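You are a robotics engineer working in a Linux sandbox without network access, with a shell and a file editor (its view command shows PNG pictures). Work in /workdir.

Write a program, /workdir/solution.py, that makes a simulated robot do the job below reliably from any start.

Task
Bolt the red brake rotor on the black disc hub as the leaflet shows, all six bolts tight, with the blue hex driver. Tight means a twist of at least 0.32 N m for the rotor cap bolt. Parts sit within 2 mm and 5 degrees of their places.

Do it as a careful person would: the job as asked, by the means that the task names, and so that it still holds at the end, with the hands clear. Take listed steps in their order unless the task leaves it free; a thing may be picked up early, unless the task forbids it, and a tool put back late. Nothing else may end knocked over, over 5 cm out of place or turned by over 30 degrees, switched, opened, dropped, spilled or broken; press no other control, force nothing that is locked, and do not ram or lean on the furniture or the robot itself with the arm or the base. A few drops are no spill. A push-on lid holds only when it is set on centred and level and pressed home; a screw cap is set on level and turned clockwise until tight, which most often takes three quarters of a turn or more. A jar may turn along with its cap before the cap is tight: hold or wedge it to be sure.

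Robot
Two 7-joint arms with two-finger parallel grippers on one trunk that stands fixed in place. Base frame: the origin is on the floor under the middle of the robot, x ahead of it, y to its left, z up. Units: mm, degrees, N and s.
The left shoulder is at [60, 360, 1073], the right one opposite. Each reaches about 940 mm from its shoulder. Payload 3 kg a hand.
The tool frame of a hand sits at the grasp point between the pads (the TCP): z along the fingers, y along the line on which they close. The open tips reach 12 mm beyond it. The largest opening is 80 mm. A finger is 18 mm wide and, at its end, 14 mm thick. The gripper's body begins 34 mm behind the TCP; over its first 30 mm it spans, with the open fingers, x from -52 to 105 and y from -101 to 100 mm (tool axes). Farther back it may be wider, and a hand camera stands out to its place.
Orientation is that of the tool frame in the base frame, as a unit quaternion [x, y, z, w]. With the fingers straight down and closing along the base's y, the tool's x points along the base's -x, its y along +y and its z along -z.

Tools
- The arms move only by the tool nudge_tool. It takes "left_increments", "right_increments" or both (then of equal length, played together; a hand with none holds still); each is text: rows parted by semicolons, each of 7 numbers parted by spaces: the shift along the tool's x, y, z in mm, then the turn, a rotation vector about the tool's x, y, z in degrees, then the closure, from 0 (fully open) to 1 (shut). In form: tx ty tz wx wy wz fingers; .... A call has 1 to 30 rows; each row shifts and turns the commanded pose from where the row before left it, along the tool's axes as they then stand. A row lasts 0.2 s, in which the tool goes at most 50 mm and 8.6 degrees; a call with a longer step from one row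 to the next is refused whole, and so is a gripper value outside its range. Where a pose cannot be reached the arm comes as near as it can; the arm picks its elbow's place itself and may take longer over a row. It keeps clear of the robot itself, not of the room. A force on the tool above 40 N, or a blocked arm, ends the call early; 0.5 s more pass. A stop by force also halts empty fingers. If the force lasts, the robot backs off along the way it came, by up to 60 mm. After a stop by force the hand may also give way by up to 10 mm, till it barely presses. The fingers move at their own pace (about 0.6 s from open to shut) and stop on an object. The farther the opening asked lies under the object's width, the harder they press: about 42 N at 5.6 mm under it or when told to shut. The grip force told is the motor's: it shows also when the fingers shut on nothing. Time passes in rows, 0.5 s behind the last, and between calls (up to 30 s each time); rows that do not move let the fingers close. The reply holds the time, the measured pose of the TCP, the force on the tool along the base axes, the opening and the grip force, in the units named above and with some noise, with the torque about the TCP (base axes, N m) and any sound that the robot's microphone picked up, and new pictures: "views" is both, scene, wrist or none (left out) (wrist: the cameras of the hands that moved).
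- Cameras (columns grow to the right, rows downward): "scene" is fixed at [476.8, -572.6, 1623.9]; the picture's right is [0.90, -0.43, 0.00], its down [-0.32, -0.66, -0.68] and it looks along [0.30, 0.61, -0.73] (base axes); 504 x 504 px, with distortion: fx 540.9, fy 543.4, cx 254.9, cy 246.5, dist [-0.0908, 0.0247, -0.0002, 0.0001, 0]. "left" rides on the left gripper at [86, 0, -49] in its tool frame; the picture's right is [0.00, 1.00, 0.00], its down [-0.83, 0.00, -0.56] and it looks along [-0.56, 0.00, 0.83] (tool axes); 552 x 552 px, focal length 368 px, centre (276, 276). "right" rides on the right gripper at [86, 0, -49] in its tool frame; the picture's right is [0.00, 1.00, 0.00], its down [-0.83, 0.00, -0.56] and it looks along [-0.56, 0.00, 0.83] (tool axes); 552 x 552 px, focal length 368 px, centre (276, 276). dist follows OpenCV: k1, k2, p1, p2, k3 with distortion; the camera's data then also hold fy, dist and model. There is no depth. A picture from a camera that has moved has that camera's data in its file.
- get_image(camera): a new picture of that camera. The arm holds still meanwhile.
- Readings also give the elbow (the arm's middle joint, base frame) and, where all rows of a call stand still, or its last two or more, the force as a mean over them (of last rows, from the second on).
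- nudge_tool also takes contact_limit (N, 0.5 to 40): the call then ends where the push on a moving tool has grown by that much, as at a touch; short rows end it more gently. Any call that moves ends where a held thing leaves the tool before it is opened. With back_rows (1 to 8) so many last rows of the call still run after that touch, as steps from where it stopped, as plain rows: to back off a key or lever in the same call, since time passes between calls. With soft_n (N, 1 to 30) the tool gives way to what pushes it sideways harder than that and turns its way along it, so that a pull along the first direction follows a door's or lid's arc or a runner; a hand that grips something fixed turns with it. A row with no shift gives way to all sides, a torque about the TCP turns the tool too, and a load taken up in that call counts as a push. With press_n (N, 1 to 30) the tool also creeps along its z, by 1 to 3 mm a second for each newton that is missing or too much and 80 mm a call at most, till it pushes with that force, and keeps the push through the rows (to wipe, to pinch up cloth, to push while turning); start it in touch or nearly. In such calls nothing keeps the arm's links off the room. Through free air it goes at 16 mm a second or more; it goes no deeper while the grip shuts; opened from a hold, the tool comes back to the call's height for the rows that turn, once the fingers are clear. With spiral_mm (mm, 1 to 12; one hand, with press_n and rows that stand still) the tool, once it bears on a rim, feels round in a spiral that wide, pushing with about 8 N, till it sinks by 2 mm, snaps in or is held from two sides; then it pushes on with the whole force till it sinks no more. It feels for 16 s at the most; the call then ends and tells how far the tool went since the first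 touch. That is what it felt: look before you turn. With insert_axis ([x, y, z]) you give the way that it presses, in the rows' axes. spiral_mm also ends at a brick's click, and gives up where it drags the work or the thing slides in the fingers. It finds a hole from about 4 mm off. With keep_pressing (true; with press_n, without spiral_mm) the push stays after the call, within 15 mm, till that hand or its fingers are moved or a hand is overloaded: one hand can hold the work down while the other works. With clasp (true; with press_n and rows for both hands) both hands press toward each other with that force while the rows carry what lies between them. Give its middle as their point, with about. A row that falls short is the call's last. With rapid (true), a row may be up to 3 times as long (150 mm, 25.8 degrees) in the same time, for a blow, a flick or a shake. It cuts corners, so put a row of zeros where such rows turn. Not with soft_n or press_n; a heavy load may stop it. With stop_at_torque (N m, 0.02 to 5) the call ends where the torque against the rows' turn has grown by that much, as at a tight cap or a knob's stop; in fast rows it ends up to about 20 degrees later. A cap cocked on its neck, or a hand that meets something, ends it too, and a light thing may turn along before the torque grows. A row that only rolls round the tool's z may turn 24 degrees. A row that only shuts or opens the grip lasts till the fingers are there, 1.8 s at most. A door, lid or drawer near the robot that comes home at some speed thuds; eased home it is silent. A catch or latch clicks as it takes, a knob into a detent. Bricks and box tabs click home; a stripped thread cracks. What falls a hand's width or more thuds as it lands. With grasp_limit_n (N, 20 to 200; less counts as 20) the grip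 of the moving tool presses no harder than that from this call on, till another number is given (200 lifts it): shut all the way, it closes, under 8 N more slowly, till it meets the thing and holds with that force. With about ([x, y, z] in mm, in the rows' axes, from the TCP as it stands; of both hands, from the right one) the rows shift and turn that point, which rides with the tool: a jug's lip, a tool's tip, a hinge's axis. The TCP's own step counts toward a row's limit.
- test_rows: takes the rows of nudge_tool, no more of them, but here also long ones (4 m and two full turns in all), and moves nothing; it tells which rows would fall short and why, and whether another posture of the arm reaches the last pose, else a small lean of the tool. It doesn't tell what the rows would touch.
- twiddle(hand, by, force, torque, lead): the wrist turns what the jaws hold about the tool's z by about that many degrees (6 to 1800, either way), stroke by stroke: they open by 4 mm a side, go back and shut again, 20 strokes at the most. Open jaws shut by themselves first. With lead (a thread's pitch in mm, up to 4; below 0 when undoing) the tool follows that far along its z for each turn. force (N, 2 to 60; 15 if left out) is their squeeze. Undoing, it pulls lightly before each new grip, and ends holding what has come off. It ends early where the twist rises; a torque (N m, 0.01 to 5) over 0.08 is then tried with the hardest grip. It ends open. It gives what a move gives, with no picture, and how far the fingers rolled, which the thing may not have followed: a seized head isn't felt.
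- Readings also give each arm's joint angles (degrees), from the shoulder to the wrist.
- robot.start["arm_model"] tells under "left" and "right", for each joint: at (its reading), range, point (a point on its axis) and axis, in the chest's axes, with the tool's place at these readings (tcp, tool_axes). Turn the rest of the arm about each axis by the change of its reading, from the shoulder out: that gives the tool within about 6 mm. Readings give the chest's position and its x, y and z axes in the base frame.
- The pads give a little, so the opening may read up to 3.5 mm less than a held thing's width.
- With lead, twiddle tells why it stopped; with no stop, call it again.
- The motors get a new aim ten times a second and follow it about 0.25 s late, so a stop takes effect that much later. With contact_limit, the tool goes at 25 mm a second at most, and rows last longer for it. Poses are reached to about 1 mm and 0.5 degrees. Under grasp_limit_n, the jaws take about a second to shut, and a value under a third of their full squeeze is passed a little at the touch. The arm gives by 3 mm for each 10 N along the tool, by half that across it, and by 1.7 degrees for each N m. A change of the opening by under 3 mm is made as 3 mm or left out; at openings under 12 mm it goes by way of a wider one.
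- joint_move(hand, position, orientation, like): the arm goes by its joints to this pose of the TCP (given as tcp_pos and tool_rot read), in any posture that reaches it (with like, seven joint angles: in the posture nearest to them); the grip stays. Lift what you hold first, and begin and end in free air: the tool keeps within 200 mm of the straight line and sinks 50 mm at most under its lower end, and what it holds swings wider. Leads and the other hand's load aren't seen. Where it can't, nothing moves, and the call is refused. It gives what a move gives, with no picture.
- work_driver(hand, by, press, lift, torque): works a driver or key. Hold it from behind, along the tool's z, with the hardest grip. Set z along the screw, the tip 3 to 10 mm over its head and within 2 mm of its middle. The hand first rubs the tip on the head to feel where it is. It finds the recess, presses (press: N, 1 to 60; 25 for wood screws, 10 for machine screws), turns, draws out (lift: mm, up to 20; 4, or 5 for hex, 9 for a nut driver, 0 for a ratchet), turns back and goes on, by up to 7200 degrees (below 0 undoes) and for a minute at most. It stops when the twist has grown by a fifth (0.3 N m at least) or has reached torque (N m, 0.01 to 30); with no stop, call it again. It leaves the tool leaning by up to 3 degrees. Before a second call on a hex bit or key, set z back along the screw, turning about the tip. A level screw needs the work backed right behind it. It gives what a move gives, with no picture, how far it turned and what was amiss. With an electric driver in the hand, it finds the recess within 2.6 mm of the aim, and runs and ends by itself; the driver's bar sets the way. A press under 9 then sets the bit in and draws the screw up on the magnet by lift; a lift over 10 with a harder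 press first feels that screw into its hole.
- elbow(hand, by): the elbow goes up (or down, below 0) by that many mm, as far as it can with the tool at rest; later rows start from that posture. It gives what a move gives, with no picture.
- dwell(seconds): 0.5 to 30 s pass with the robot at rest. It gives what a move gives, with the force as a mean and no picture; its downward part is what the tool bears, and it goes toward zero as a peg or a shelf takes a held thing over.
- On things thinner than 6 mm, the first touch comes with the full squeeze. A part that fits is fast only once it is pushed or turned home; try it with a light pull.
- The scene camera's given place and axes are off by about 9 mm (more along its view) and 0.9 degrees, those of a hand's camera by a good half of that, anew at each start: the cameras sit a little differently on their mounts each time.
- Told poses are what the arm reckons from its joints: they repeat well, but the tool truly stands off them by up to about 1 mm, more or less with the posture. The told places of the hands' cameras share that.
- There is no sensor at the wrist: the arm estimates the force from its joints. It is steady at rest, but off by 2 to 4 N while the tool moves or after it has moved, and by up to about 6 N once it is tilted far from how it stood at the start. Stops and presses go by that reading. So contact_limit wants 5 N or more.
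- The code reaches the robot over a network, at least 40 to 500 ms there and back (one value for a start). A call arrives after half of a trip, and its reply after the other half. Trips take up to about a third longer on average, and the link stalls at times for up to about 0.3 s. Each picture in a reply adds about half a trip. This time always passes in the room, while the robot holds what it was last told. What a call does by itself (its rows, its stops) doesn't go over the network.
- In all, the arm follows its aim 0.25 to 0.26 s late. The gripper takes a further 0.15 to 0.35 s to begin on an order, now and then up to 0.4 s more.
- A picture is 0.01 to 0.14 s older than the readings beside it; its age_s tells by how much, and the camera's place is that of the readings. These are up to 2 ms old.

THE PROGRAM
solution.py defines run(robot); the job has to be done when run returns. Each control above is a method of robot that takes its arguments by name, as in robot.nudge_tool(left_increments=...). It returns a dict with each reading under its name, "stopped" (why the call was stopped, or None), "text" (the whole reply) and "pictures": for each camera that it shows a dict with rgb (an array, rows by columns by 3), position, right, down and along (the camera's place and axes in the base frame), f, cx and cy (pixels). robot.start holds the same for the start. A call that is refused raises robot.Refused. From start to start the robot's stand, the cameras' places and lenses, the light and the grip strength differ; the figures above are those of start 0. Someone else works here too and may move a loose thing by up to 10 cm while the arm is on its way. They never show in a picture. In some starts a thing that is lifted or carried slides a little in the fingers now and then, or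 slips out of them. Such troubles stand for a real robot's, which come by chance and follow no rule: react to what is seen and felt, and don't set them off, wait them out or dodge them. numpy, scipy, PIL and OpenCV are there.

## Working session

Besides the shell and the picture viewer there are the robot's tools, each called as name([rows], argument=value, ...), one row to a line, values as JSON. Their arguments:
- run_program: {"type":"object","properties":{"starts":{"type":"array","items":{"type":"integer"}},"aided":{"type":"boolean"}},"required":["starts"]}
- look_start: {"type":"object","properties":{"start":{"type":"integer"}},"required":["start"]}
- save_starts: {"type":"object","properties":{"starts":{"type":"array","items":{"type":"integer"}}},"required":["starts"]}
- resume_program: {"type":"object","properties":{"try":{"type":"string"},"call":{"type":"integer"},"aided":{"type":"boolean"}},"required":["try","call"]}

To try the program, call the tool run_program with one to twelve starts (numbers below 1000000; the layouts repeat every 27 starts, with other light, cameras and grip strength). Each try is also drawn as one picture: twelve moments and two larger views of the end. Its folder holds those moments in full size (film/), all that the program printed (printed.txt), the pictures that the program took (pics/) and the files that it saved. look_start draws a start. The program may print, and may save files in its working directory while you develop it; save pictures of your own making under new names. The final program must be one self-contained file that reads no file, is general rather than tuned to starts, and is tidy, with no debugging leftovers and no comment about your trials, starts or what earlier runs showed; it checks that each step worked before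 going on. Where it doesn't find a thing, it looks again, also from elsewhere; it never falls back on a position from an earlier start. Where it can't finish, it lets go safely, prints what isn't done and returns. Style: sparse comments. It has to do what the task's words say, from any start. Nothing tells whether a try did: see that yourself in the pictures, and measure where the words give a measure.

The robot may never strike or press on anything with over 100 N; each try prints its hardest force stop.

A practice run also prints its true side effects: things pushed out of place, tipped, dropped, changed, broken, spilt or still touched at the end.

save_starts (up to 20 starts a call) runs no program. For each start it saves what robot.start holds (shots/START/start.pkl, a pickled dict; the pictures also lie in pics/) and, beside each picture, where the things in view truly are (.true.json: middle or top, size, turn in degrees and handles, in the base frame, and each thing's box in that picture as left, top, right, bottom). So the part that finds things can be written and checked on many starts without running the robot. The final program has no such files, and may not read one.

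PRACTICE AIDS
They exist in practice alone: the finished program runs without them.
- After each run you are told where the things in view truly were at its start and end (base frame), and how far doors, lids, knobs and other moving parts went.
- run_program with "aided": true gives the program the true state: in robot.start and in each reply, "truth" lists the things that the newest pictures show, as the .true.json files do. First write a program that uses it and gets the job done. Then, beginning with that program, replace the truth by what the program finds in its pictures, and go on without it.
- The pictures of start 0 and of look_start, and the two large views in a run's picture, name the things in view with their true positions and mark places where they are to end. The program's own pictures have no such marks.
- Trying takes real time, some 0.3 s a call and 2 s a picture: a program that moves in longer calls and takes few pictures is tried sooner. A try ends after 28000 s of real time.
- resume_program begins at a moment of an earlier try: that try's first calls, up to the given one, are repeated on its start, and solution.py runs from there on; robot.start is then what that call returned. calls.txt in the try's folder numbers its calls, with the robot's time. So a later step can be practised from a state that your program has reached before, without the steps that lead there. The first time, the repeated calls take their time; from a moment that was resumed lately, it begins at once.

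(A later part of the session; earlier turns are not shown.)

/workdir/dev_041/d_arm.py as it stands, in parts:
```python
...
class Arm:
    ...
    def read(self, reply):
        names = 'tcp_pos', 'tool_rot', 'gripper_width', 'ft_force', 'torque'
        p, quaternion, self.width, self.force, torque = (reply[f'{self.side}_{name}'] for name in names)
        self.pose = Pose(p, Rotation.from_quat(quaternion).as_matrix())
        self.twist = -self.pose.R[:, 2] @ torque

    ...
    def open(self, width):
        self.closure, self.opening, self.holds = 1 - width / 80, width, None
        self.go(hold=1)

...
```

```bash
cd /workdir && cat dev/e_job.py
```

```text
# ---------------------------------------------------------------- the job

SHAPES = {
    'hub': np.vstack([circle(5, vec(z=15)), circle(9.5, vec(z=10)), circle(16, vec(z=4)), circle(29, vec(z=-18))]),
    'rotor': np.vstack([circle(r, n=r) for r in (80, 65, 50, 35)]),
    'rack': box((-7, 7), np.linspace(-82, 82, 15), [2]),
    'driver': np.vstack([box(np.arange(-39, 40, 6), (-8, 8), (9.5,)), box((-16, 0, 16), (-16, 0, 16), (-74,))])}
PLATE = [((-57, 57), (-62, 62), np.inf)]
LOOKOUTS = [(vec(), -10), (vec(0, 110), -40), (vec(0, -110), 30), (vec(100), 10), (vec(-100), 0)]
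DRIVING_RANGE = 754.0
RIM_GRIPS = [hand_pose(polar(71.2, a, 2), a + side) for a in range(17, 360, 60) for side in (90, -90)]
ORDER = (0, 120, 240, 180, 60, 300)
BOLT_GRIPS = [(least, *grip) for least in (8, 4) for grip in ((0, 0), (8, 3.5), (15, 4))]
PECKS, BESIDE = [vec(), vec(), vec(0.7), vec(-0.7)], vec(0, 7)
STARTED, SOCKET, TIP_GAP, SAG = 10.0, 2.4, 0.8, 0.7
WOUND_BACK = 185
PATIENCE = 6


def over_head(head, yaw, pitch, offset):
    """The fingertips end just short of a bolt head's underside; the bolt lies offset toward the camera."""
    R = hand_pose(head, yaw, pitch).R
    depth = HEAD_HEIGHT - TIP_GAP - (9 - offset) * np.sin(np.radians(pitch))
    return Pose(head - UP * depth - R @ vec(offset, 0, FINGERTIP), R)


def seen(name, model, view, guesses, free=FLAT, reaches=(6, 4, 2.5, 2), least=0.45):
    """The model's pose in the picture, fitted from the first guess that leads to a good match, or else the best."""
    best, found = least, None
    for guess in guesses:
        pose = fit(model, [view], guess, free, reaches)
        score = match(model, [view], pose)
        if score >= best:
            best, found = score, pose
        if best > least + 0.12:
            break
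    dbg('seen', name, found or pose, best if found else score, 'moved', (found or pose).p - guesses[0].p, 'tried', [g is guess for g in guesses].index(True))  #D
    if not found:
        raise Trouble(f'the {name} is not where it should be')
    return found


def around(pose):
    return [pose.moved(shift) for shift in sorted(box(*[range(-6, 7, 3)] * 2, [0]), key=level)]


def slid(view, held, droops=(0,)):
    """The poses that a held thing may have come to in the fingers, the nearest first."""
    slides = sorted(box(droops, range(-24, 25, 4), (0, 4, 8, 12, -4)), key=lambda s: np.linalg.norm(s * [3, 1, 1]))
    return [view.tool @ Pose(vec(z=z), spin([x, y, 0])) @ held for x, y, z in slides]


class Job:
    def __init__(self, robot):
        self.left, self.right = Arm(robot, 'left'), Arm(robot, 'right')
        self.at, self.board, self.first_hole = {}, None, None
        self.surveyed = self.mounted = self.inspected = False
        self.slots, self.heights, self.tight = list(SLOTS), [], 0

    def next_step(self):
        due, started = 3 if self.tight < 3 else 6, len(self.heights)
        driving = self.surveyed and self.tight < due <= started
        if self.right.holds == 'driver':
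            return self.tighten if driving else self.return_driver
        if not self.surveyed:
            return self.survey
        if not self.mounted:
            return self.mount_rotor if self.room_for_hub(self.at['hub'].p) > -5 else self.move_hub
        if driving:
            return self.take_driver
        if self.right.holds:
            return self.start_bolt
        if started + len(self.slots) < 6:
            return self.check_bolt
        if started < 6:
            return self.take_bolt
        return None if self.inspected else self.inspect

    def obstacles(self, *without):
        return np.vstack([pose(SHAPES[name]) for name, pose in self.at.items() if name not in without])

    # ------------------------------------------------------------ finding

    def seek(self, name, arm, centre, find, measure):
        """Looks round centre from one side after another, until a close look bears out what was found."""
        for shift, roll in LOOKOUTS:
            guess = find([arm.look_at(centre + shift, 380, roll)], centre + shift)
            pose = guess and measure(guess)
            if pose:
                self.at[name] = pose
                dbg(name, pose)  #D
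                return pose
        raise Trouble(f'the {name} was not found')

    def calibrated(self, arm, model, views, guess):
        before = arm.mount.copy()
        pose = fit(model, views, guess, reaches=(8, 5, 3, 2), calibrate=True)
        dbg('cal', arm.mount, [match(model, [v], pose) for v in views])  #D
        if match(model, views, pose) > 0.5:
            return pose
        arm.mount[:] = before

    def locate_rotor(self, arm, centre, heights, distance, turns):
        def measure(guess):
            views = [arm.look_at(guess.p, distance, *turn) for turn in turns]
            guess = find_rotor(views[:1], guess.p, 40, guess.p[2] + np.arange(-20, 21, 10))
            return guess and self.calibrated(arm, ROTOR, views, guess)

        return self.seek('rotor', arm, centre, lambda views, at: find_rotor(views, at, 200, heights), measure)

    def locate_rack(self, centre):
        def measure(guess):
            views = [self.right.look_at(guess.p, 240, *turn) for turn in ((0, 15), (-50,), (60,))]
            return self.calibrated(self.right, RACK, views, fit(RACK, views[:1], guess, FLAT, (10, 6)))

        heights = [self.board + RACK_HEIGHT]
        return self.seek('rack', self.right, centre, lambda views, at: find_rack(views, at, 220, heights), measure)

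    def locate_driver(self, centre):
        def measure(guess):
            views = [self.right.look_at(guess.p, 180, roll) for roll in (70, 10)]
            pose = fit(HANDLE, views, guess, reaches=(10, 6, 3, 2))
            dbg('handle', match(HANDLE, views, pose))  #D
            return pose if match(HANDLE, views, pose) > 0.5 else None

        heights = [self.board - TIP[2]]
        return self.seek('driver', self.right, centre, lambda views, at: find_driver(views, at, 200, heights), measure)

    def measure_hub(self, arm, guess):
        views = [arm.look_at(guess.p, 170, roll, 8) for roll in (-30, 30)]
        pose = fit_hub(views, guess)
        dbg('hub', pose, match(HUB_HOLES, views, pose), match(HUB_BODY, views, pose))  #D
        return pose if match(HUB_HOLES, views, pose) > 0.45 else None

    def locate_hub(self, arm, centre):
        z = self.board + HUB_HEIGHT
        return self.seek('hub', arm, vec(centre[0], centre[1], z - 40),
                         lambda views, at: find_hub(views, at, 130, z), lambda guess: self.measure_hub(arm, guess))

    def locate_assembly(self):
        hub = self.at['hub']
        rotor = self.locate_rotor(self.right, hub.p, [hub.p[2] + 2], 190, ((10, 15), (-60,), (90,), (170,)))
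        self.at['rotor'] = upright(rotor.p, hub.yaw + wrap(rotor.yaw - hub.yaw, 60))
        self.at['hub'] = self.at['rotor'].moved(-2 * UP)

    def hub_is_covered(self):
        return 'hub' in self.at and np.linalg.norm(self.at['rotor'].p - self.at['hub'].p) < 40

    def survey(self):
        for arm in (self.left, self.right):
            if arm.holds != 'bolt':
                arm.let_go()
            arm.park()
        if self.mounted:
            self.locate_assembly()
        else:
            heights = np.arange(800, 881, 16) if self.board is None else self.board + np.arange(0, 140, 15)
            rotor = self.locate_rotor(self.left, vec(720, 180, 840), heights, 235, ((0, 12), (-50,), (50,)))
            self.board = self.board or rotor.p[2] - PEG_HEIGHT
            self.left.floor = self.right.floor = self.board + HUB_HEIGHT + 50
            self.left.park()
        rack = self.locate_rack(vec(700, -170, self.board))
        self.locate_driver(vec(rack.p[0] + 80, rack.p[1], self.board + 80))
        if not self.hub_is_covered():
            self.locate_hub(self.right, self.at['hub'].p if 'hub' in self.at else (rotor.p + rack.p) / 2 + vec(30))
        self.surveyed = True

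    # ------------------------------------------------------------ the hub

    def room_for_plate(self, p):
        yaw = self.at['rack'].yaw
        return gap(PLATE, upright(p, yaw + wrap(self.at['hub'].yaw + 30 - yaw, 60)).inverse()(self.obstacles('hub')))

    def room_for_hub(self, p):
        """The least margin of the hub at p: to the driver's upright reach, the other things and the board's edge."""
        rack = self.at['rack']
        return min(DRIVING_RANGE - level(p - self.right.shoulder), self.room_for_plate(p) - 5,
                   min(level(p - rack(slot)) for slot in SLOTS) - 128, level(p - self.at['driver'].p) - 125,
                   rack.inverse()(p)[0] + 42)

    def move_hub(self):
        hub = self.at['hub']
        places = [p for p in hub.p + box(np.arange(-240, 121, 3), np.arange(-150, 151, 3), [0])
                  if DRIVING_RANGE - 50 < level(p - self.right.shoulder) < DRIVING_RANGE]
        place = max(places, key=lambda p: min(self.room_for_hub(p), 10) - 0.01 * level(p - hub.p))
        dbg('place', place, self.room_for_hub(place))  #D
        if self.room_for_hub(place) < -2:
            raise Trouble('there is no room for the hub within reach')
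        corners = [hub.p + (place - hub.p) * share for share in (0.5, vec(1, 0), vec(0, 1))]
        corner = max(corners, key=lambda corner: min(self.room_for_plate(p) for end in (hub.p, place)
                                                     for p in np.linspace(corner, end, 6, endpoint=False)))
        self.carry_hub(hub, [corner, place])

    def carry_hub(self, hub, stations):
        """The hub is too heavy to pinch, so it hangs by its flange on the heels of the pads."""
        arm, others = self.right, self.obstacles('hub')

        def hook(yaw):
            R = hand_pose(hub.p, yaw, 40).R
            return Pose(hub.p + polar(-13.5, yaw, UNDER_FLANGE - 2.5) - R @ PAD_HEEL, R)

        yaw = max((arm.yaw_at(hub.p, roll) for roll in (0, -20, 20, -40, 40)),
                  key=lambda yaw: min(hand_clearance(hook(yaw), others), 15, arm.spare(hook(yaw).moved(UP * 30))))
        ahead = polar(1, yaw)
        arm.open(80)
        arm.travel(hook(yaw) @ Pose(vec(z=-45)), hold=2)
        hub = seen('hub', FLANGES, arm.look(), [hub], (0, 1), least=0.34)
        grip = hook(yaw)
        if arm.touch(grip, 3, 8):
            raise Trouble('the fingers met the hub')
        arm.settle(grip)
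        try:
            arm.open(38)
            unloaded, grip = arm.force[2], grip.moved(3 * ahead)
            arm.go(grip.moved(UP * 2), grip.moved(UP * 28), mm=2, hold=3)
            dbg('borne', unloaded - arm.force[2], arm.width)  #D
            if arm.width > 46 or unloaded - arm.force[2] < 12:
                raise Trouble('the hub does not hang on the fingers')
            for station in stations:
                if arm.touch(grip.moved(station - hub.p + 25 * ahead + UP * 28), 5, 9, slack=6):
                    raise Trouble('the hub met something')
        finally:
            self.set_hub_down(Pose([*arm.aim.p[:2], grip.p[2]], grip.R), ahead)
        self.at['hub'] = hub.moved(stations[-1] - hub.p)

    def set_hub_down(self, grip, ahead):
        """The hub hangs aslant and lands on its far edge; the hand comes back with it as it rights itself."""
        arm = self.right
        free = grip.moved(-28 * ahead - UP)
        if arm.pose.p[2] > grip.p[2] + 8:
            arm.go(grip.moved(UP * 22), grip.moved(UP * 8 - 24 * ahead), mm=1.5)
        arm.settle(free)
        for _ in range(3):
            if arm.pose.p[2] > free.p[2] + 1.5:
                arm.correct()
                arm.go(free, hold=2)
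        arm.open(80)
        if arm.touch(free @ Pose(vec(z=-45)), 4, 7):
            raise Trouble('the fingers do not come free of the hub')

    # ------------------------------------------------------------ the rotor

    def take_rotor(self, seat):
        """Takes the rotor by its brake track, between two spokes; gives its pose in the hand."""
        arm, rotor, others = self.left, self.at['rotor'], self.obstacles('rotor')

        def merit(grip):
            tools = [rotor @ grip, seat @ grip, Pose([*rotor(grip.p)[:2], arm.floor], rotor.R @ grip.R)]
            if not all(map(arm.reaches, tools)):
                return -np.inf
            return min(min(hand_clearance(t, others) for t in tools), 20) - 0.02 * level(tools[0].p - arm.shoulder)

        grip = max(RIM_GRIPS, key=merit)
        dbg('grip', grip, merit(grip))  #D
        arm.open(28)
        arm.travel((rotor @ grip).moved(UP * 30), hold=2)
        rotor = seen('rotor', ROTOR, arm.look(), around(rotor))
        if arm.touch(rotor @ grip, 4, 8):
            raise Trouble('the fingers met the rotor')
        arm.shut('rotor')
        arm.go(arm.aim.moved(UP * 20), mm=4)
        return grip.inverse()

    def mount_rotor(self):
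        arm, hub = self.left, self.at['hub']
        self.right.park()
        if not self.hub_is_covered():
            hub = self.at['hub'] = self.measure_hub(arm, hub) or self.locate_hub(arm, hub.p)
        if self.room_for_hub(hub.p) < -8:
            raise Trouble('the hub stands badly for the work')
        yaw = self.at['rotor'].yaw
        seat = upright(hub.p + 2 * UP, yaw + wrap(hub.yaw - yaw, 60))
        held = self.take_rotor(seat)
        arm.travel((seat @ held.inverse()).moved(UP * 30), mm=25, degrees=5, hold=2)
        for height in (6, 4.5):
            view = arm.look()
            held = view.tool.inverse() @ seen('rotor', ROTOR, view, slid(view, held, (0, -5, 5)), FREE)
            arm.go((seat @ held.inverse()).moved(UP * height), mm=3, hold=2, contact_limit=7)
        arm.touch((seat @ held.inverse()).moved(-UP * 4), 0.6, 6)
        rest = arm.pose(held.p)[2] - seat.p[2]
        dbg('set', rest, arm.pose @ held)  #D
        if not -2.4 < rest < 3.5:
            raise Trouble('the rotor does not come to rest on the hub')
        arm.open(27)
        arm.go(arm.aim.moved(UP * 25), mm=5)
        views = [arm.look_at(hub.p, 190, roll, 5) for roll in (-30, 30)]
        rotor, cap = fit(ROTOR, views, seat, FREE), fit(CAP, views, hub, (0, 1))
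        dbg('mounted', rotor, match(ROTOR, views, rotor), cap, match(CAP, views, cap), hub)  #D
        if match(ROTOR, views, rotor) < 0.45 or np.linalg.norm(rotor.p - cap.p - 2 * UP) > 1.2 or rotor.tilt > 1.5:
            raise Trouble('the rotor is not seated')
        self.at['rotor'], self.mounted = rotor, True
        self.first_hole = min(HOLES, key=lambda a: abs(wrap(hub.yaw + a - self.at['rack'].yaw + 90)))
        arm.park()
        self.locate_assembly()

    # ------------------------------------------------------------ the bolts

    def hole(self, number, height=0.0):
        """A point over one of the holes, that high above the rotor."""
        return self.at['rotor'](polar(HOLE_RADIUS, self.first_hole + ORDER[number], height))

    def see_rotor(self, view):
        self.at['rotor'] = seen('rotor', ROTOR, view, [self.at['rotor']], LEVEL, least=0.4)

    def see_rack(self, view):
        model = RACK + [head_at(slot + UP * HEAD_HEIGHT) for slot in self.slots]
        self.at['rack'] = seen('rack', model, view, around(self.at['rack']), least=0.4)

    def plan_bolt(self, head, neighbours):
        """How to take this bolt and how to hold it over its hole, clear of everything else."""
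        arm, others, hole = self.right, self.obstacles(), self.hole(len(self.heights), STARTED)
        inward = bearing(self.at['rotor'].p - hole)
        for least, pitch, offset in BOLT_GRIPS:
            turns = (180, 170, 190) + (0, 10, -10) * (pitch == 0)
            places = {over_head(hole, inward + turn, pitch, offset): abs(wrap(turn, 180)) for turn in turns}
            picks = [over_head(head, self.at['rack'].yaw + yaw, pitch, offset) for yaw in range(0, 360, 10)
                     if abs(wrap(yaw - 90, 180)) > 15]
            rooms = {p: min(hand_clearance(p.moved(UP * z), others) for z in (0, 15)) for p in picks
                     if arm.reaches(p) and finger_clearance(p, 13.5, neighbours) > 1.9}
            plans = {(pick, place): min(room, 22) - abs(arm.split(pick) - arm.split(place))[6] / 40 - skew / 3
                     for pick, room in rooms.items() if room > least for place, skew in places.items() if arm.reaches(place)}
            if plans:
                dbg('plan', pitch, offset, max(rooms.values()), *max(plans, key=plans.get))  #D
                return max(plans, key=plans.get)
        raise Trouble('there is no room for the hand at the rack')

    def take_bolt(self):
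        arm, rack = self.right, self.at['rack']
        slot, *others = sorted(self.slots, key=lambda slot: -level(rack(slot) - self.at['hub'].p))
        head = rack(slot) + UP * HEAD_HEIGHT
        neighbours = np.reshape([rack(circle(4, other + UP * 3)) for other in others], (-1, 3))
        pick, self.place = self.plan_bolt(head, neighbours)
        arm.open(13.5)
        arm.travel(pick.moved(UP * 16), hold=2)
        view = arm.look()
        self.see_rack(view)
        bolt = seen('bolt', HEAD, view, [Pose(self.at['rack'](slot) + UP * HEAD_HEIGHT)], (0, 1), (4, 2))
        pick = pick.moved(bolt.p - head)
        arm.go(pick.moved(UP * 3), mm=4)
        if not arm.touch(pick.moved(-UP * 4.5), 0.7) or abs(arm.pose.p[2] - pick.p[2] + TIP_GAP) > 2:
            raise Trouble('the rack was not felt where it was seen')
        dbg('felt', arm.pose.p - pick.p)  #D
        bolt.p[2] += arm.pose.p[2] - pick.p[2] + TIP_GAP
        arm.go(Pose([*arm.aim.p[:2], arm.pose.p[2] + TIP_GAP], arm.aim.R))
        arm.shut('bolt')
        self.bolt = Pose(arm.pose.inverse()(bolt.p - UP * SAG) * [1, 0, 1], self.place.R.T)
        arm.go(arm.aim.moved(UP * 13), mm=3)
        self.taken, self.slots = slot, others

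    def lower_bolt(self, R, mouth, see, depth):
        """Feels the held bolt into the hole at mouth() and lets go of it there; tells whether it went in."""
        arm = self.right

        def tip_at(point):
            return Pose(mouth()(point) + UP * BOLT_LENGTH - R @ self.bolt.p, R)

        def hover(height):
            # Drawn toward the camera, the tip shows against the plain surface round the hole.
            return tip_at(UP * height) @ Pose(vec(1 + Pose(vec(), R).tilt / 3))

        arm.travel(hover(5), mm=30, hold=2)
        flat = tip_at(vec()).p[2]
        for attempt, miss in enumerate(PECKS):
            if attempt:
                # The camera can't tell a bolt that has slid down from one that is off sideways, so its height is felt.
                arm.go(tip_at(UP * 6), tip_at(BESIDE + UP * 6), mm=3)
                if not arm.touch(tip_at(BESIDE - UP * 6), 0.6):
                    break
                flat = arm.pose.p[2]
                dbg('flat', tip_at(vec()).p[2] - flat, arm.width)  #D
                arm.go(tip_at(BESIDE + UP * 12), hover(12), hover(5.5), mm=4, hold=2)
            view = arm.look()
            see(view)
            self.see_bolt(view, mouth().p[2] + view.tool.p[2] - flat if attempt else None)
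            arm.settle(tip_at(miss + UP * 3))
            arm.touch(tip_at(miss - UP * (depth + 3)), 0.6)
            dbg('depth', flat - arm.pose.p[2], arm.pose.p - tip_at(miss).p, self.bolt)  #D
            if flat - arm.pose.p[2] > depth - 1.5:
                arm.open(13.5)
                arm.go(arm.pose.moved(UP * 22), mm=4)
                return True
        arm.go(arm.pose.moved(UP * 8), mm=3)
        return False

    def see_bolt(self, view, tip_height):
        bolt = view.tool @ self.bolt
        if tip_height:
            bolt.p[2] = tip_height + BOLT_LENGTH
        view.hide(bolt(cylinder(3.5, -HEAD_HEIGHT, 0)))
        shanks = [bolt.moved(polar(x, view.tool.yaw)) for x in (0, -2, 2, -4)]
        self.bolt = view.tool.inverse() @ seen('bolt', SHANK, view, shanks, (0, 1), (5, 3, 2), 0.2)
        self.bolt.p[1] /= 2

    def start_bolt(self):
        def mouth():
            hole = self.hole(len(self.heights))
            return upright(hole, bearing(hole - self.at['rotor'].p))

        if not self.lower_bolt(self.place.R, mouth, self.see_rotor, 3):
            self.return_bolt()
            raise Trouble('the bolt does not enter its hole')

    def return_bolt(self):
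        if self.lower_bolt(self.right.source.R, lambda: self.at['rack'] @ Pose(self.taken), self.see_rack, 6):
            self.slots.append(self.taken)

    def check_bolt(self):
        arm, number = self.right, len(self.heights)
        above = Pose(self.hole(number, STARTED + 22) - self.place.R @ self.bolt.p, self.place.R)
        (arm.go if level(arm.aim.p - above.p) < 5 else arm.travel)(above, hold=2)
        view = arm.look()
        self.see_rotor(view)
        head = self.hole(number, STARTED)
        if level(seen('bolt', HEAD, view, [Pose(head)], (0, 1), (4, 2)).p - head) > 1.5:
            raise Trouble('the bolt does not stand in its hole')
        self.heights.append(STARTED)

    # ------------------------------------------------------------ the driver

    def see_driver(self, view):
        """Finds the driver in the hand: its handle, its tip, and from both its lean."""
        for _ in range(3):
            handle = seen('driver', HANDLE, view, slid(view, self.handle), (0, 1, 2))
            tips = [fit(SHAFT, [view], handle @ Pose(TIP + vec(x)), (0, 1), (4, 2)) for x in (0, shaft_end(view, handle))]
            poses = [handle.moved(0, np.degrees(np.cross(unit(tip.p - handle.p), handle.R[:, 2]))) for tip in tips]
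            kept, swung = (match(HANDLE, [view], fit(HANDLE, [view], pose, (0, 1, 2))) for pose in poses)
            self.handle = view.tool.inverse() @ poses[int(swung > kept + 0.06)]
        self.tip = self.handle(TIP)
        dbg('driver', self.handle, self.tip)  #D

    def take_driver(self):
        arm, driver, others = self.right, self.at['driver'], self.obstacles('driver')
        grips = [arm.leaned(hand_pose(driver.p, driver.yaw + turn), driver(TIP)) for turn in (0, 180)]
        grip = max(filter(arm.can_roll, grips), key=lambda g: min(hand_clearance(g, others), 20) + arm.split(g)[6] / 200)
        arm.open(40)
        arm.travel(arm.leaned(grip.moved(UP * 40), grip.p), hold=2)
        self.at['driver'] = seen('driver', HANDLE, arm.look(), around(driver))
        grip = self.at['driver'] @ driver.inverse() @ grip
        if arm.touch(grip, 5, 8):
            raise Trouble('the fingers met the driver')
        arm.shut('driver')
        self.handle, tip = Pose(vec(), DOWN), self.at['driver'](TIP)
        self.tip, self.block = self.handle(TIP), upright(tip + UP * BLOCK_HEIGHT, self.at['rack'].yaw)
        arm.go(*(arm.leaned(grip.moved(UP * z), tip + UP * z) for z in (20, 40, 64)), mm=6, hold=2)
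        self.see_driver(arm.look())

    def over_screw(self, point):
        """The hand, wound back for a stroke, with the tip at this point."""
        arm = self.right
        R = hand_pose(point, arm.yaw_at(point, WOUND_BACK)).R
        return arm.leaned(Pose(point - R @ self.tip + UP * 4, R), point).moved(-UP * 4)

    def torque_up(self, slack_width):
        """Turns on in small steps until the handle prises the fingers apart or the twist is high."""
        arm = self.right
        rest = arm.twist
        for _ in range(10):
            if not arm.can_roll(arm.aim @ Pose(vec(), rot('z', 3.5))):
                break
            arm.roll(3.5, self.tip, 4, after=3)
            if arm.width > slack_width + 0.25 or arm.twist - rest > 0.75:
                return True
        return False

    def draw_bit(self, unwind):
        """A bit under twist sticks in its socket: unwind it first, and pull no harder than a touch."""
        arm = self.right
        for turn in (unwind, 4, -8, 12):
            arm.roll(-turn, self.tip, 6, after=1)
            if not arm.touch(arm.pose.moved(UP * 8), 2, 7):
                return
        raise Trouble('the bit sticks in the bolt')

    def tighten(self):
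        arm, number, sunk = self.right, self.tight, False
        arm.travel(self.over_screw(self.hole(number, self.heights[number] + 16)), mm=30)
        arm.go(self.over_screw(self.hole(number, self.heights[number] + 3)), mm=4, hold=2, contact_limit=8)
        for _ in range(16):
            before = self.heights[number]
            if not sunk:
                view = arm.look()
                self.see_rotor(view)
                self.see_driver(view)
                if self.handle.p[2] > 5 or self.handle.tilt > 2.5:
                    raise Trouble('the driver has slid in the fingers')
                slack_width = arm.width
            goal = self.over_screw(self.hole(number, before + 2.5))
            arm.aim.p[2] = arm.pose.p[2]
            arm.settle(goal)
            angle, step, torque = (300, 20, 0.6) if before > HEAD_HEIGHT + 1.5 else (240, 9, 0.35)
            stopped = arm.roll(angle, self.tip, step, before=[0] * 3, press_n=6, stop_at_torque=torque)
            height = arm.pose(self.tip)[2] + SOCKET - self.hole(number)[2]
            dbg('stroke', before, height, stopped)  #D
            if stopped and abs(height - HEAD_HEIGHT) < 2.3 and self.torque_up(slack_width):
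                self.tight, self.heights[number] = number + 1, HEAD_HEIGHT
                return self.draw_bit(11)
            sunk = 0.15 < before - height < 3.2
            if sunk:
                self.heights[number] = height
            if stopped:
                self.draw_bit(4)
            arm.roll(arm.split(arm.aim)[6] - arm.split(goal)[6], self.tip, 24, before=[0 if stopped else -10.5, 0])
        raise Trouble('the driver does not take the bolt')

    def return_driver(self):
        arm = self.right
        R = upright(vec(), arm.split(arm.source)[6]).R

        def at(depth):
            tip = self.block.p - UP * depth
            return arm.leaned(Pose(tip, R) @ Pose(-TIP) @ self.handle.inverse(), tip)

        arm.travel(at(-26), mm=30, hold=2)
        view = arm.look()
        self.see_driver(view)
        mouth = seen('block', BLOCK, view, around(self.block))
        for miss in [vec(), *circle(1.2, n=4)]:
            self.block = mouth.moved(miss)
            arm.settle(at(-3))
            if not arm.touch(at(6), 1):
                break
            arm.go(at(-3))
        else:
            raise Trouble('the driver does not enter its block')
        arm.go(at(20), at(BLOCK_HEIGHT - 3), mm=4, contact_limit=8)
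        arm.touch(at(BLOCK_HEIGHT + 3), 1)
        dbg('stowed', arm.pose(self.tip) - self.block.p)  #D
        arm.open(40)
        arm.go(arm.leaned(arm.aim.moved(UP * 35), arm.aim.p), mm=8)

    # ------------------------------------------------------------ the end

    def inspect(self):
        views = [self.right.look_at(self.at['rotor'].p, 150, roll) for roll in (-30, 60, 150)]
        self.at['rotor'] = fit(ROTOR, views, self.at['rotor'])
        for number in range(6):
            heads = [fit(HEAD, views, Pose(self.hole(number, z)), (0, 1, 2), (4, 2)) for z in (HEAD_HEIGHT, STARTED)]
            head = max(heads, key=lambda head: match(HEAD, views, head))
            self.heights[number] = head.p[2] - self.hole(number)[2]
            dbg('head', number, head.p - self.hole(number), match(HEAD, views, head))  #D
            if match(HEAD, views, head) < 0.3 or self.heights[number] > HEAD_HEIGHT + 1.2:
                self.tight = min(self.tight, number)
        if self.tight < 6:
            raise Trouble('a bolt is not down on the rotor')
        self.inspected = True

    def finish(self):
        left, right = self.left, self.right
        put_back = {'bolt': [self.return_bolt], 'driver': [self.return_driver]}.get(right.holds, [])
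        for action in (left.let_go, left.park, *put_back, right.let_go, right.park):
            try:
                action()
            except (Trouble, right.robot.Refused) as trouble:
                print(f'{action.__name__}: {trouble}')
        if self.inspected:
            print('Done: the rotor is on the hub and its six bolts are tight.')
        elif self.mounted:
            print(f'Not done: {len(self.heights)} of the 6 bolts are in and {self.tight} are tight.')
        else:
            print('Not done: the rotor is not on the hub and no bolt is in.')


def run(robot):
    job, troubles = Job(robot), 0
    while troubles < PATIENCE and (step := job.next_step()):
        try:
            step()
            mark(job, step.__name__)  #D
        except (Trouble, robot.Refused) as trouble:
            print(f'{step.__name__}: {trouble}')
            troubles += 1
            job.surveyed = False
            for arm in (job.left, job.right):
                arm.aim = arm.pose
            failed(job, trouble)  #D
    job.finish()
```

```bash
cd /workdir && cat dev/z_debug.py dev/drop.py dev/h_rotor0.py dev/off.py dev/t47.py resume.sh; ls runs | tail -30
```

```text
# ---------------------------------------------------------------- development only
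import pickle, sys, time, traceback
np.set_printoptions(suppress=True, precision=2, linewidth=220)
LOG, STATE = [], {'calls': 0, 'time': 0.0, 'seen': set(), 'out': open('trace.txt', 'w')}
Pose.__repr__ = lambda s: '<%.2f %.2f %.2f y%.2f t%.2f>' % (*s.p, s.yaw, s.tilt)


def dbg(*items):
    def show(v):
        return '%.2f' % v if isinstance(v, float) else '[%s]' % ' '.join(map(show, v)) if isinstance(v, (list, tuple)) else str(v)
    print('%4d %6.1f' % (STATE['calls'], STATE['time']), *map(show, items), file=STATE['out'], flush=True)


class Spy:
    def __init__(self, robot):
        self.robot, self.start, self.Refused = robot, robot.start, robot.Refused

    def __getattr__(self, name):
        def call(**kw):
            reply = getattr(self.robot, name)(**kw)
            STATE['calls'] += 1
            STATE['time'] = reply.get('time', STATE['time'])
            STATE['reply'] = reply
            if name == 'get_image':
                STATE['picture'] = reply['pictures'][kw['camera']]
                STATE['truth'] = reply.get('truth', [])
            return reply
        return call


_send, _look = Arm.send, Arm.look


def send(self, rows, **options):
    try:
        return _send(self, rows, **options)
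    finally:
        r, s = STATE['reply'], self.side
        dbg('   ', s[0], sys._getframe(1).f_code.co_name, len(rows), self.pose, 'e', self.pose.p - self.aim.p, 'f', r[s + '_ft_force'], 'tw', float(self.twist), 'w', self.width, 'g', r[s + '_grasp_force'],
            (r['stopped'] or '')[:100], 'OUT OF REACH' * ('out of reach' in r['text']), *[l for l in r['text'].split('\n') if 'sound' in l or 'first touch' in l])


def look(self):
    aim = self.aim
    view = _look(self)
    dbg('    look', len(LOG), 'e', view.tool.p - aim.p, Rotation.from_matrix(view.tool.R @ aim.R.T).as_rotvec(degrees=True))
    LOG.append(dict(side=self.side, tcp=view.tool.p, mount=self.mount.copy(), width=self.width, truth=STATE['truth'], where=sys._getframe(1).f_code.co_name))
    pickle.dump(dict(LOG[-1], picture=STATE['picture']), open('v%03d.pkl' % (len(LOG) - 1), 'wb'))
    for t in STATE['truth']:
        key = str((t['name'], t['centre'], t.get('yaw'), t.get('tilt')))
        if key not in STATE['seen'] and any(w in t['name'] for w in ('brake rotor', 'hub', 'hex', 'bolt')) and t['centre'][2] != 825:
            STATE['seen'].add(key)
            dbg('        TRUE', t['name'], t['centre'], t.get('yaw'), t.get('tilt'), t.get('foot_top_z'))
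    return view


Arm.send, Arm.look = send, look


def failed(job, trouble):
    dbg('##### TROUBLE', trouble)
    print('at call', STATE['calls'], STATE['time'])
    mark(job, 'trouble')
    for camera in ('scene', 'right'):
        for t in job.right.robot.get_image(camera=camera).get('truth', []):
            dbg('        NOW', t['name'], t['centre'], t.get('yaw'), t.get('tilt'), t.get('foot_top_z')) if any(w in t['name'] for w in ('red brake', 'hub', 'hex', 'bolt')) and t['centre'][2] != 825 else 0


def mark(job, name):
    dbg('=====', name)
    def plain(v):
        return ('Pose', v.p, v.R) if isinstance(v, Pose) else {k: plain(x) for k, x in v.items()} if isinstance(v, dict) else v
    state = {k: plain(v) for k, v in vars(job).items() if not isinstance(v, Arm)}
    for arm in (job.left, job.right):
        state[arm.side] = {k: plain(v) for k, v in vars(arm).items() if k != 'robot'}
    pickle.dump((STATE['calls'], state), open('state_%04d_%s.pkl' % (STATE['calls'], name), 'wb'))


def restored(robot, state):
    def rich(v):
        return Pose(*v[1:]) if isinstance(v, tuple) and v and isinstance(v[0], str) and v[0] == 'Pose' else {k: rich(x) for k, x in v.items()} if isinstance(v, dict) else v
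    STATE['calls'], state = state
    job = _Job.__new__(_Job)
    for side in ('left', 'right'):
        arm = Arm.__new__(Arm)
        vars(arm).update(rich(state.pop(side)), robot=robot)
        setattr(job, side, arm)
    vars(job).update(rich(state))
    return job


_run, _Job = run, Job


def run(robot):
    _run(Spy(robot))


# DROPS: {thing: how many times it is let go in mid-travel}
import random
_go = Arm.go
DROPPED = []
def go(self, *goals, **options):
    caller = sys._getframe(1)
    if not (caller.f_code.co_name == 'travel' and caller.f_back.f_code.co_name in ('mount_rotor', 'lower_bolt', 'tighten') and DROPS.get(self.holds, 0) > 0
            and caller.f_back.f_back.f_code.co_name != 'return_bolt' and random.random() < CHANCE):
        return _go(self, *goals, **options)
    DROPS[self.holds] -= 1
    rows = []
    self.send = lambda r, **o: rows.extend(r)
    _go(self, *goals, **options)
    del self.send
    at = random.randrange(0, max(1, min(len(rows) - 5, 13)))
    rows = rows[:at + 4]
    wide = 1 - (GRIP_WIDTHS[self.holds] + 9) / 80
    text = '; '.join(' '.join(f'{v:.4f}' for v in (*row, 1.0 if i < at else wide)) for i, row in enumerate(rows))
    self.read(self.robot.nudge_tool(**{self.side + '_increments': text})); self.aim = self.pose
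    dbg('DROPPED', self.holds, at, len(rows), self.pose)
    DROPPED.append(self.holds)
    _go(self, hold=2)
Arm.go = go
CHANCE = 1
DROPS = {'rotor': 1}
def drop_run(robot):
    job = Job(robot); arm = job.left
    try:
        while True:
            s = job.next_step(); s(); mark(job, s.__name__)
    except Trouble as t:
        arm.let_go(); arm.park()
        job.surveyed = False
        failed(job, t)
    arm.look_at(vec(720, 180, 840), 380, -10)
    t = [t for t in STATE['truth'] if 'red brake' in t['name']]
    if t:
        for turn in ((0, 12), (-50,), (50,)):
            arm.look_at(np.array(t[0]['centre'], float), 235, *turn)
    arm.park()
_run = drop_run
import glob, pickle, sys, re
exec(''.join(open(f'/workdir/dev/{n}.py').read() for n in ('a_head', 'b_vis', 'c_parts', 'd_arm', 'e_job')))
np.set_printoptions(suppress=True, precision=2, linewidth=220)
Pose.__repr__ = lambda s: '<%.2f %.2f %.2f y%.2f t%.2f>' % (*s.p, s.yaw, s.tilt)
def told_tcp(p):
    return (Pose(p['position'], np.array([p['right'], p['down'], p['along']]).T) @ CAMERA.inverse()).p
def dbg(*a):
    if VERBOSE: print(*a)
VERBOSE = False
def job_of(f):
    def rich(v):
        return Pose(*v[1:]) if isinstance(v, tuple) and v and isinstance(v[0], str) and v[0] == 'Pose' else {k: rich(x) for k, x in v.items()} if isinstance(v, dict) else v
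    _, state = pickle.load(open(f, 'rb'))
    job = Job.__new__(Job)
    for side in ('left', 'right'):
        arm = Arm.__new__(Arm)
        vars(arm).update(rich(state.pop(side)), robot=None)
        setattr(job, side, arm)
    vars(job).update(rich(state))
    return job
def looks(pattern, where=None):
    for f in sorted(glob.glob(f'/workdir/runs/{pattern}/v*.pkl')):
        d = pickle.load(open(f, 'rb'))
        if where is None or d['where'] == where:
            v = View(d['picture'], d.get('tcp', told_tcp(d['picture'])), d['mount'], d['width']); v.file, v.truth, v.side = f, d['truth'], d['side']
            yield v
def after(v, word):
    n = int(v.file[-7:-4]); lines = open(v.file[:-8] + 'trace.txt').read().split('\n')
    i = next(k for k, l in enumerate(lines) if f' look {n} ' in l)
    for l in lines[i + 1:]:
        if ' look ' in l: return
        if l[12:].startswith(word): return l[12:]
def pose_of(text):
    x, y, z, yaw = map(float, re.search(r'<(\S+) (\S+) (\S+) y(\S+) ', text).groups())
    return upright(vec(x, y, z), yaw)
def draw(v, parts, scale=3, crop=None):
    im = cv2.resize(v.rgb.astype(np.uint8), None, fx=scale, fy=scale, interpolation=cv2.INTER_CUBIC)
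    for model, pose in parts:
        e = find_edges(v, model, pose, 2)
        for uv in v.project(pose(e[:, :3])):
            cv2.circle(im, tuple(np.round((uv + .5) * scale - .5).astype(int)), 1, (0, 255, 0), -1)
    if crop is not None:
        c = (v.project(crop[0]) * scale).astype(int); h = crop[1] * scale
        im = cv2.copyMakeBorder(im, h, h, h, h, cv2.BORDER_CONSTANT)[max(c[1], 0):max(c[1], 0) + 2 * h, max(c[0], 0):max(c[0], 0) + 2 * h]
    return im
def sheet(ims, cols=4, name='/workdir/v/a.png'):
    h, w = max(i.shape[0] for i in ims), max(i.shape[1] for i in ims)
    out = np.zeros((h * -(-len(ims) // cols), w * cols, 3), np.uint8)
    for k, i in enumerate(ims):
        out[k // cols * h:k // cols * h + i.shape[0], k % cols * w:k % cols * w + i.shape[1]] = i
    cv2.imwrite(name, out[..., ::-1])
exec(open('/workdir/dev/off.py').read())
vs = list(looks('042_start150'))
ims = []
for k in (4, 5, 6, 7, 9, 10):
    v = vs[k]; print(v.mount, v.width)
    ims.append(draw(v, [(pad_outline(v.opening), v.tool)] + [(RACK, upright(vec(738.69, -202.36, 823.95), -1.17))] * (k < 8), 1))
    im = ims[-1]
    v.cache['free'] = v.cache['all']
    ims[-1] = draw(v, [(pad_outline(v.opening), v.tool)] + [(RACK, upright(vec(738.69, -202.36, 823.95), -1.17))] * (k < 8), 1)
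sheet(ims, 3)
#!/bin/bash
# resume.sh STATE_FILE [python lines file]: builds a solution that goes on from that state
cd /workdir
python3 - "$1" <<'PY' > /tmp/resume.py
import sys, base64
print("import base64\n_state = pickle.loads(base64.b64decode(%r))\nJob = lambda robot: restored(robot, _state)" % base64.b64encode(open(sys.argv[1], 'rb').read()))
PY
./build.sh /tmp/resume.py $2
037_start143
037_start144
037_start145
037_start146
037_start147
039_start129
039_start143
039_start150
039_start151
039_start152
039_start153
039_start154
039_start155
039_start156
039_start157
039_start158
039_start159
040_start143
041_start129
041_start143
042_start150
042_start151
042_start152
042_start153
042_start154
042_start155
042_start156
042_start157
042_start158
042_start159
```

```bash
cd /workdir && cat runs/042_start150/printed.txt | head -60; ls runs/042_start150
```

```text
at call 76 135.1
calls.txt
film
film.png
pics
printed.txt
solution.py
state_0076_trouble.pkl
trace.txt
v000.pkl
v001.pkl
v002.pkl
v003.pkl
v004.pkl
v005.pkl
v006.pkl
v007.pkl
v008.pkl
v009.pkl
v010.pkl
v011.pkl
v012.pkl
v013.pkl
v014.pkl
v015.pkl
v016.pkl
v017.pkl
v018.pkl
v019.pkl
v020.pkl
v021.pkl
v022.pkl
v023.pkl
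v024.pkl
v025.pkl
v026.pkl
v027.pkl
v028.pkl
v029.pkl
v030.pkl
v031.pkl
v032.pkl
v033.pkl
v034.pkl
v035.pkl
v036.pkl
v037.pkl
v038.pkl
```

```bash
cd /workdir && sed -i 's/v\.width/v.opening/' dev/t47.py && python3 dev/t47.py && grep -v '^ *[0-9]* *[0-9.]*     [lr] ' runs/042_start150/trace.txt | head -60
```

```text
[-7.52 -4.96 -6.8   0.   -0.   -0.  ] 79.9
[-7.52 -4.96 -6.8   0.   -0.   -0.  ] 79.9
[-7.52 -4.96 -6.8   0.   -0.   -0.  ] 79.9
[-7.52 -4.96 -6.8   0.   -0.   -0.  ] 79.9
[-3.41 -5.33 -6.93 -0.47 -1.91  0.56] 79.9
[-3.41 -5.33 -6.93 -0.47 -1.91  0.56] 79.9
   6   12.5     look 0 e [-0.04 -0.08  0.31] [ 0.06 -0.11  0.03]
   6   12.5         TRUE red brake rotor [810.00 140.00 838.00] -70.00 0 [837.00 839.00]
   6   12.5         TRUE black disc hub [835.00 -30.00 877.00] -90.00 0 [809.00 945.00]
   8   15.4     look 1 e [-0.68  0.03 -0.5 ] [ 0.09  0.05 -0.18]
   8   15.4         TRUE blue hex driver [850.00 -220.00 871.00] -90.00 0 [809.00 933.00]
  10   19.2     look 2 e [-0.28  0.01 -0.06] [-0.07  0.17 -0.07]
  10   19.2         TRUE slotted brake rotor [1175.00 25.00 801.00] -80.00 0 [800.00 802.00]
  12   23.9     look 3 e [ 0.27  0.22 -0.56] [ 0.1  -0.13 -0.12]
  12   23.9 cal [-3.65  0.36 -0.31  0.07 -0.35 -0.16] [0.98 1.00 0.99]
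  12   23.9 rotor <809.89 140.22 838.25 y-9.96 t0.00>
  15   32.1     look 4 e [-0.14  0.75  0.16] [ 0.01  0.15 -0.24]
  17   34.9     look 5 e [-0.42  0.45 -0.1 ] [-0.02 -0.2   0.34]
  19   38.5     look 6 e [ 0.14 -0.    0.15] [-0.18 -0.14 -0.2 ]
  21   43.5     look 7 e [ 0.27 -0.15 -0.05] [ 0.05  0.25 -0.14]
  21   43.5 cal [-3.41 -5.33 -6.93 -0.47 -1.91  0.56] [0.80 0.72 0.89]
  21   43.5 rack <738.69 -202.36 823.95 y-1.17 t0.00>
  23   47.5     look 8 e [-0.36  0.05 -0.24] [0.35 0.15 0.16]
  25   51.4     look 9 e [0.62 0.52 0.18] [-0.    0.19  0.15]
  27   55.0     look 10 e [-0.4  -0.5  -0.12] [-0.23 -0.03  0.14]
  27   55.0 handle 0.30
  29   58.0     look 11 e [-0.23  0.86 -0.64] [ 0.16 -0.22  0.05]
  31   62.5     look 12 e [ 0.03 -0.78 -0.41] [-0.01  0.06 -0.16]
  33   65.9     look 13 e [ 0.09 -0.32  0.38] [ 0.12 -0.03  0.16]
  33   65.9 handle 0.36
  35   68.9     look 14 e [-0.22  0.27  0.86] [-0.09  0.06 -0.03]
  37   71.9     look 15 e [ 0.37  0.04 -0.17] [-0.07  0.03 -0.18]
  39   75.3     look 16 e [ 0.69  0.26 -0.04] [0.09 0.01 0.3 ]
  39   75.3 handle 0.17
  41   77.9     look 17 e [-0.65  0.1  -0.04] [-0.07 -0.05 -0.09]
  43   81.4     look 18 e [0.25 0.46 0.59] [ 0.14 -0.13 -0.14]
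  45   84.8     look 19 e [-0.04 -0.64 -0.32] [ 0.04 -0.1   0.05]
  45   84.8 handle 0.50
  45   84.8 driver <846.92 -219.90 920.60 y88.85 t0.00>
  47   87.9     look 20 e [-0.21 -0.08 -0.14] [0.05 0.02 0.13]
  49   90.9     look 21 e [-0.07  0.18  0.19] [-0.04  0.02  0.04]
  51   94.3     look 22 e [-0.06 -0.16 -0.11] [-0.05  0.02  0.05]
  51   94.3 hub <828.37 -34.69 932.26 y28.85 t0.00> 0.07 0.11
  53   97.7     look 23 e [-0.47 -0.18 -0.28] [-0.11 -0.18 -0.13]
  55  100.8     look 24 e [0.22 0.42 0.1 ] [0.05 0.01 0.05]
  57  104.2     look 25 e [ 0.49 -0.14 -0.4 ] [-0.03  0.34  0.2 ]
  57  104.2 hub <828.67 -34.73 932.35 y28.87 t0.00> 0.09 0.14
  59  107.2     look 26 e [-0.71  0.47 -0.04] [ 0.11 -0.13  0.24]
  61  110.4     look 27 e [ 0.26 -0.05 -0.19] [ 0.01 -0.1  -0.14]
  63  113.8     look 28 e [ 0.31 -0.28 -0.49] [-0.17  0.06 -0.09]
  63  113.8 hub <836.91 -27.31 925.63 y-27.16 t0.00> 0.22 0.17
  65  116.8     look 29 e [-0.49 -0.12 -0.23] [ 0.03 -0.09 -0.06]
  67  119.6     look 30 e [ 0.5  -0.11 -0.11] [-0.01  0.15  0.08]
  69  123.0     look 31 e [-0.15 -0.24  0.59] [-0.02 -0.19 -0.09]
  69  123.0 hub <832.38 -29.30 930.28 y-22.00 t0.00> 0.11 0.22
  71  126.2     look 32 e [ 0.03 -0.38 -0.64] [-0.07  0.33 -0.1 ]
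  73  129.1     look 33 e [0.55 0.56 0.7 ] [-0.26 -0.16  0.27]
  75  132.7     look 34 e [ 0.16 -0.15  0.1 ] [ 0.12  0.01 -0.09]
  75  132.7 hub <833.56 -33.51 929.70 y17.82 t0.00> 0.07 0.16
  76  135.1 ##### TROUBLE the hub was not found
  76  135.1 ===== trouble
  77  135.1         NOW red brake rotor [810.00 140.00 838.00] -70.00 0 [837.00 839.00]
  77  135.1         NOW black disc hub [835.00 -30.00 877.00] -90.00 0 [809.00 945.00]
  77  135.1         NOW blue hex driver [850.00 -220.00 871.00] -90.00 0 [809.00 933.00]
  78  135.1         NOW red brake rotor [810.00 140.00 838.00] -70.00 0 [837.00 839.00]
  78  135.1         NOW black disc hub [835.00 -30.00 877.00] -90.00 0 [809.00 945.00]
```

View /workdir/v/a.png

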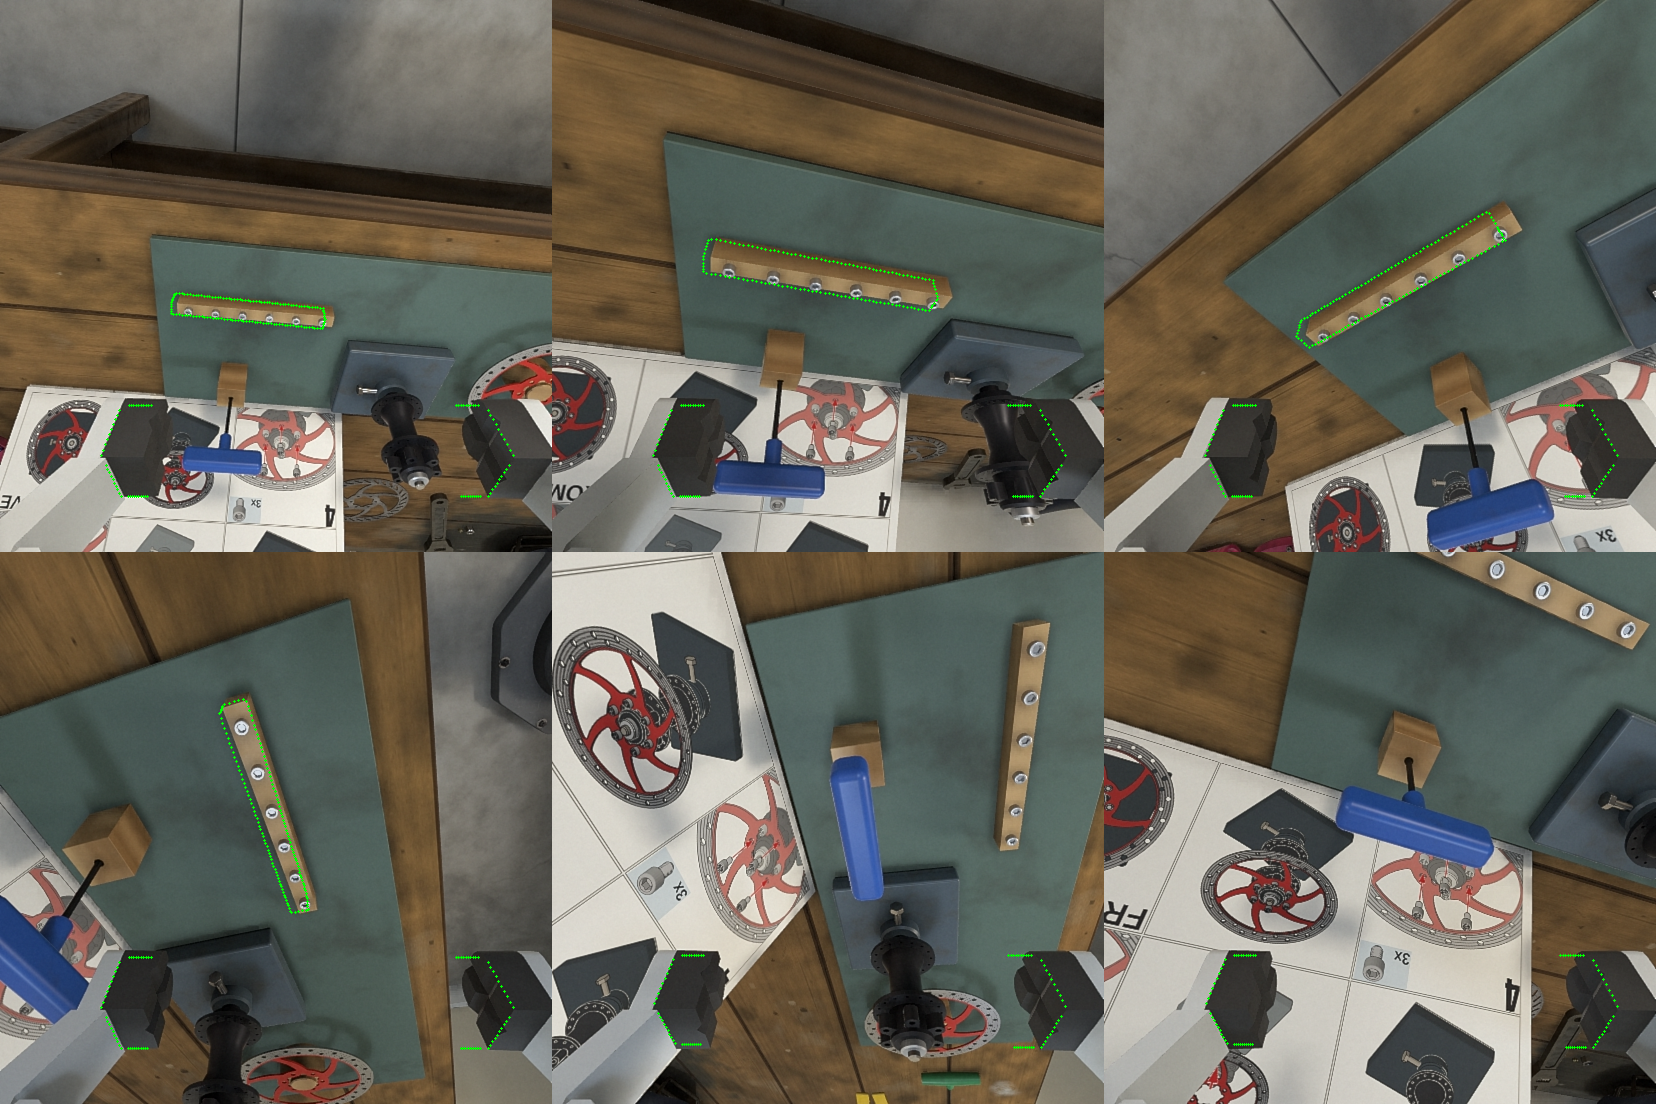

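```bash
cd /workdir && ls runs/042_start150/pics | head -5; cat > dev/t48.py <<'E'
exec(open('/workdir/dev/off.py').read())
import json
from PIL import Image
print(open('runs/042_start150/calls.txt').read()[:300])
f = sorted(glob.glob('runs/042_start150/pics/*right*.json'))[0]
print(f, open(f).read())
E
python3 dev/t48.py; ls shots | tr '\n' ' '
```

```text
000_left.json
000_left.png
000_right.json
000_right.png
000_scene.json
1 1.9 s nudge_tool
2 5.3 s nudge_tool
3 6.4 s nudge_tool
4 9.0 s nudge_tool
5 12.5 s nudge_tool
6 12.8 s get_image
7 15.4 s nudge_tool
8 16.0 s get_image
9 19.2 s nudge_tool
10 19.5 s get_image
11 23.9 s nudge_tool
12 24.2 s get_image
13 28.8 s nudge_tool
14 32.1 s nudge_tool
15 32.5 s get_image
16 
runs/042_start150/pics/000_right.json {"position": [427.5, -242.8, 1184.3], "right": [0.0003, 1.0, 0.0005], "down": [0.8271, -0.0004, 0.5621], "along": [0.5621, 0.0003, -0.8271], "f": 367.5, "cx": 276.0, "cy": 276.0, "age_s": 0.036}
0 1 10 11 12 120 121 122 123 124 125 126 127 128 129 13 130 131 14 140 141 142 143 144 145 146 147 15 16 17 18 19 2 20 21 22 23 24 25 26 3 4 5 6 7 8 9 
```

save_starts(starts=[150,151,152,153,154,155,156,157,158,159,160,161,162,163,164,165,166,167,168,169])

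```text
shots/150: start.pkl, pics/000_scene.true.json, pics/000_right.true.json, pics/000_left.true.json
shots/151: start.pkl, pics/000_scene.true.json, pics/000_right.true.json, pics/000_left.true.json
shots/152: start.pkl, pics/000_scene.true.json, pics/000_right.true.json, pics/000_left.true.json
shots/153: start.pkl, pics/000_scene.true.json, pics/000_right.true.json, pics/000_left.true.json
shots/154: start.pkl, pics/000_scene.true.json, pics/000_right.true.json, pics/000_left.true.json
shots/155: start.pkl, pics/000_scene.true.json, pics/000_right.true.json, pics/000_left.true.json
shots/156: start.pkl, pics/000_scene.true.json, pics/000_right.true.json, pics/000_left.true.json
shots/157: start.pkl, pics/000_scene.true.json, pics/000_right.true.json, pics/000_left.true.json
shots/158: start.pkl, pics/000_scene.true.json, pics/000_right.true.json, pics/000_left.true.json
shots/159: start.pkl, pics/000_scene.true.json, pics/000_right.true.json, pics/000_left.true.json
shots/160: start.pkl, pics/000_scene.true.json, pics/000_right.true.json, pics/000_left.true.json
shots/161: start.pkl, pics/000_scene.true.json, pics/000_right.true.json, pics/000_left.true.json
shots/162: start.pkl, pics/000_scene.true.json, pics/000_right.true.json, pics/000_left.true.json
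shots/163: start.pkl, pics/000_scene.true.json, pics/000_right.true.json, pics/000_left.true.json
shots/164: start.pkl, pics/000_scene.true.json, pics/000_right.true.json, pics/000_left.true.json
shots/165: start.pkl, pics/000_scene.true.json, pics/000_right.true.json, pics/000_left.true.json
shots/166: start.pkl, pics/000_scene.true.json, pics/000_right.true.json, pics/000_left.true.json
shots/167: start.pkl, pics/000_scene.true.json, pics/000_right.true.json, pics/000_left.true.json
shots/168: start.pkl, pics/000_scene.true.json, pics/000_right.true.json, pics/000_left.true.json
shots/169: start.pkl, pics/000_scene.true.json, pics/000_right.true.json, pics/000_left.true.json
```

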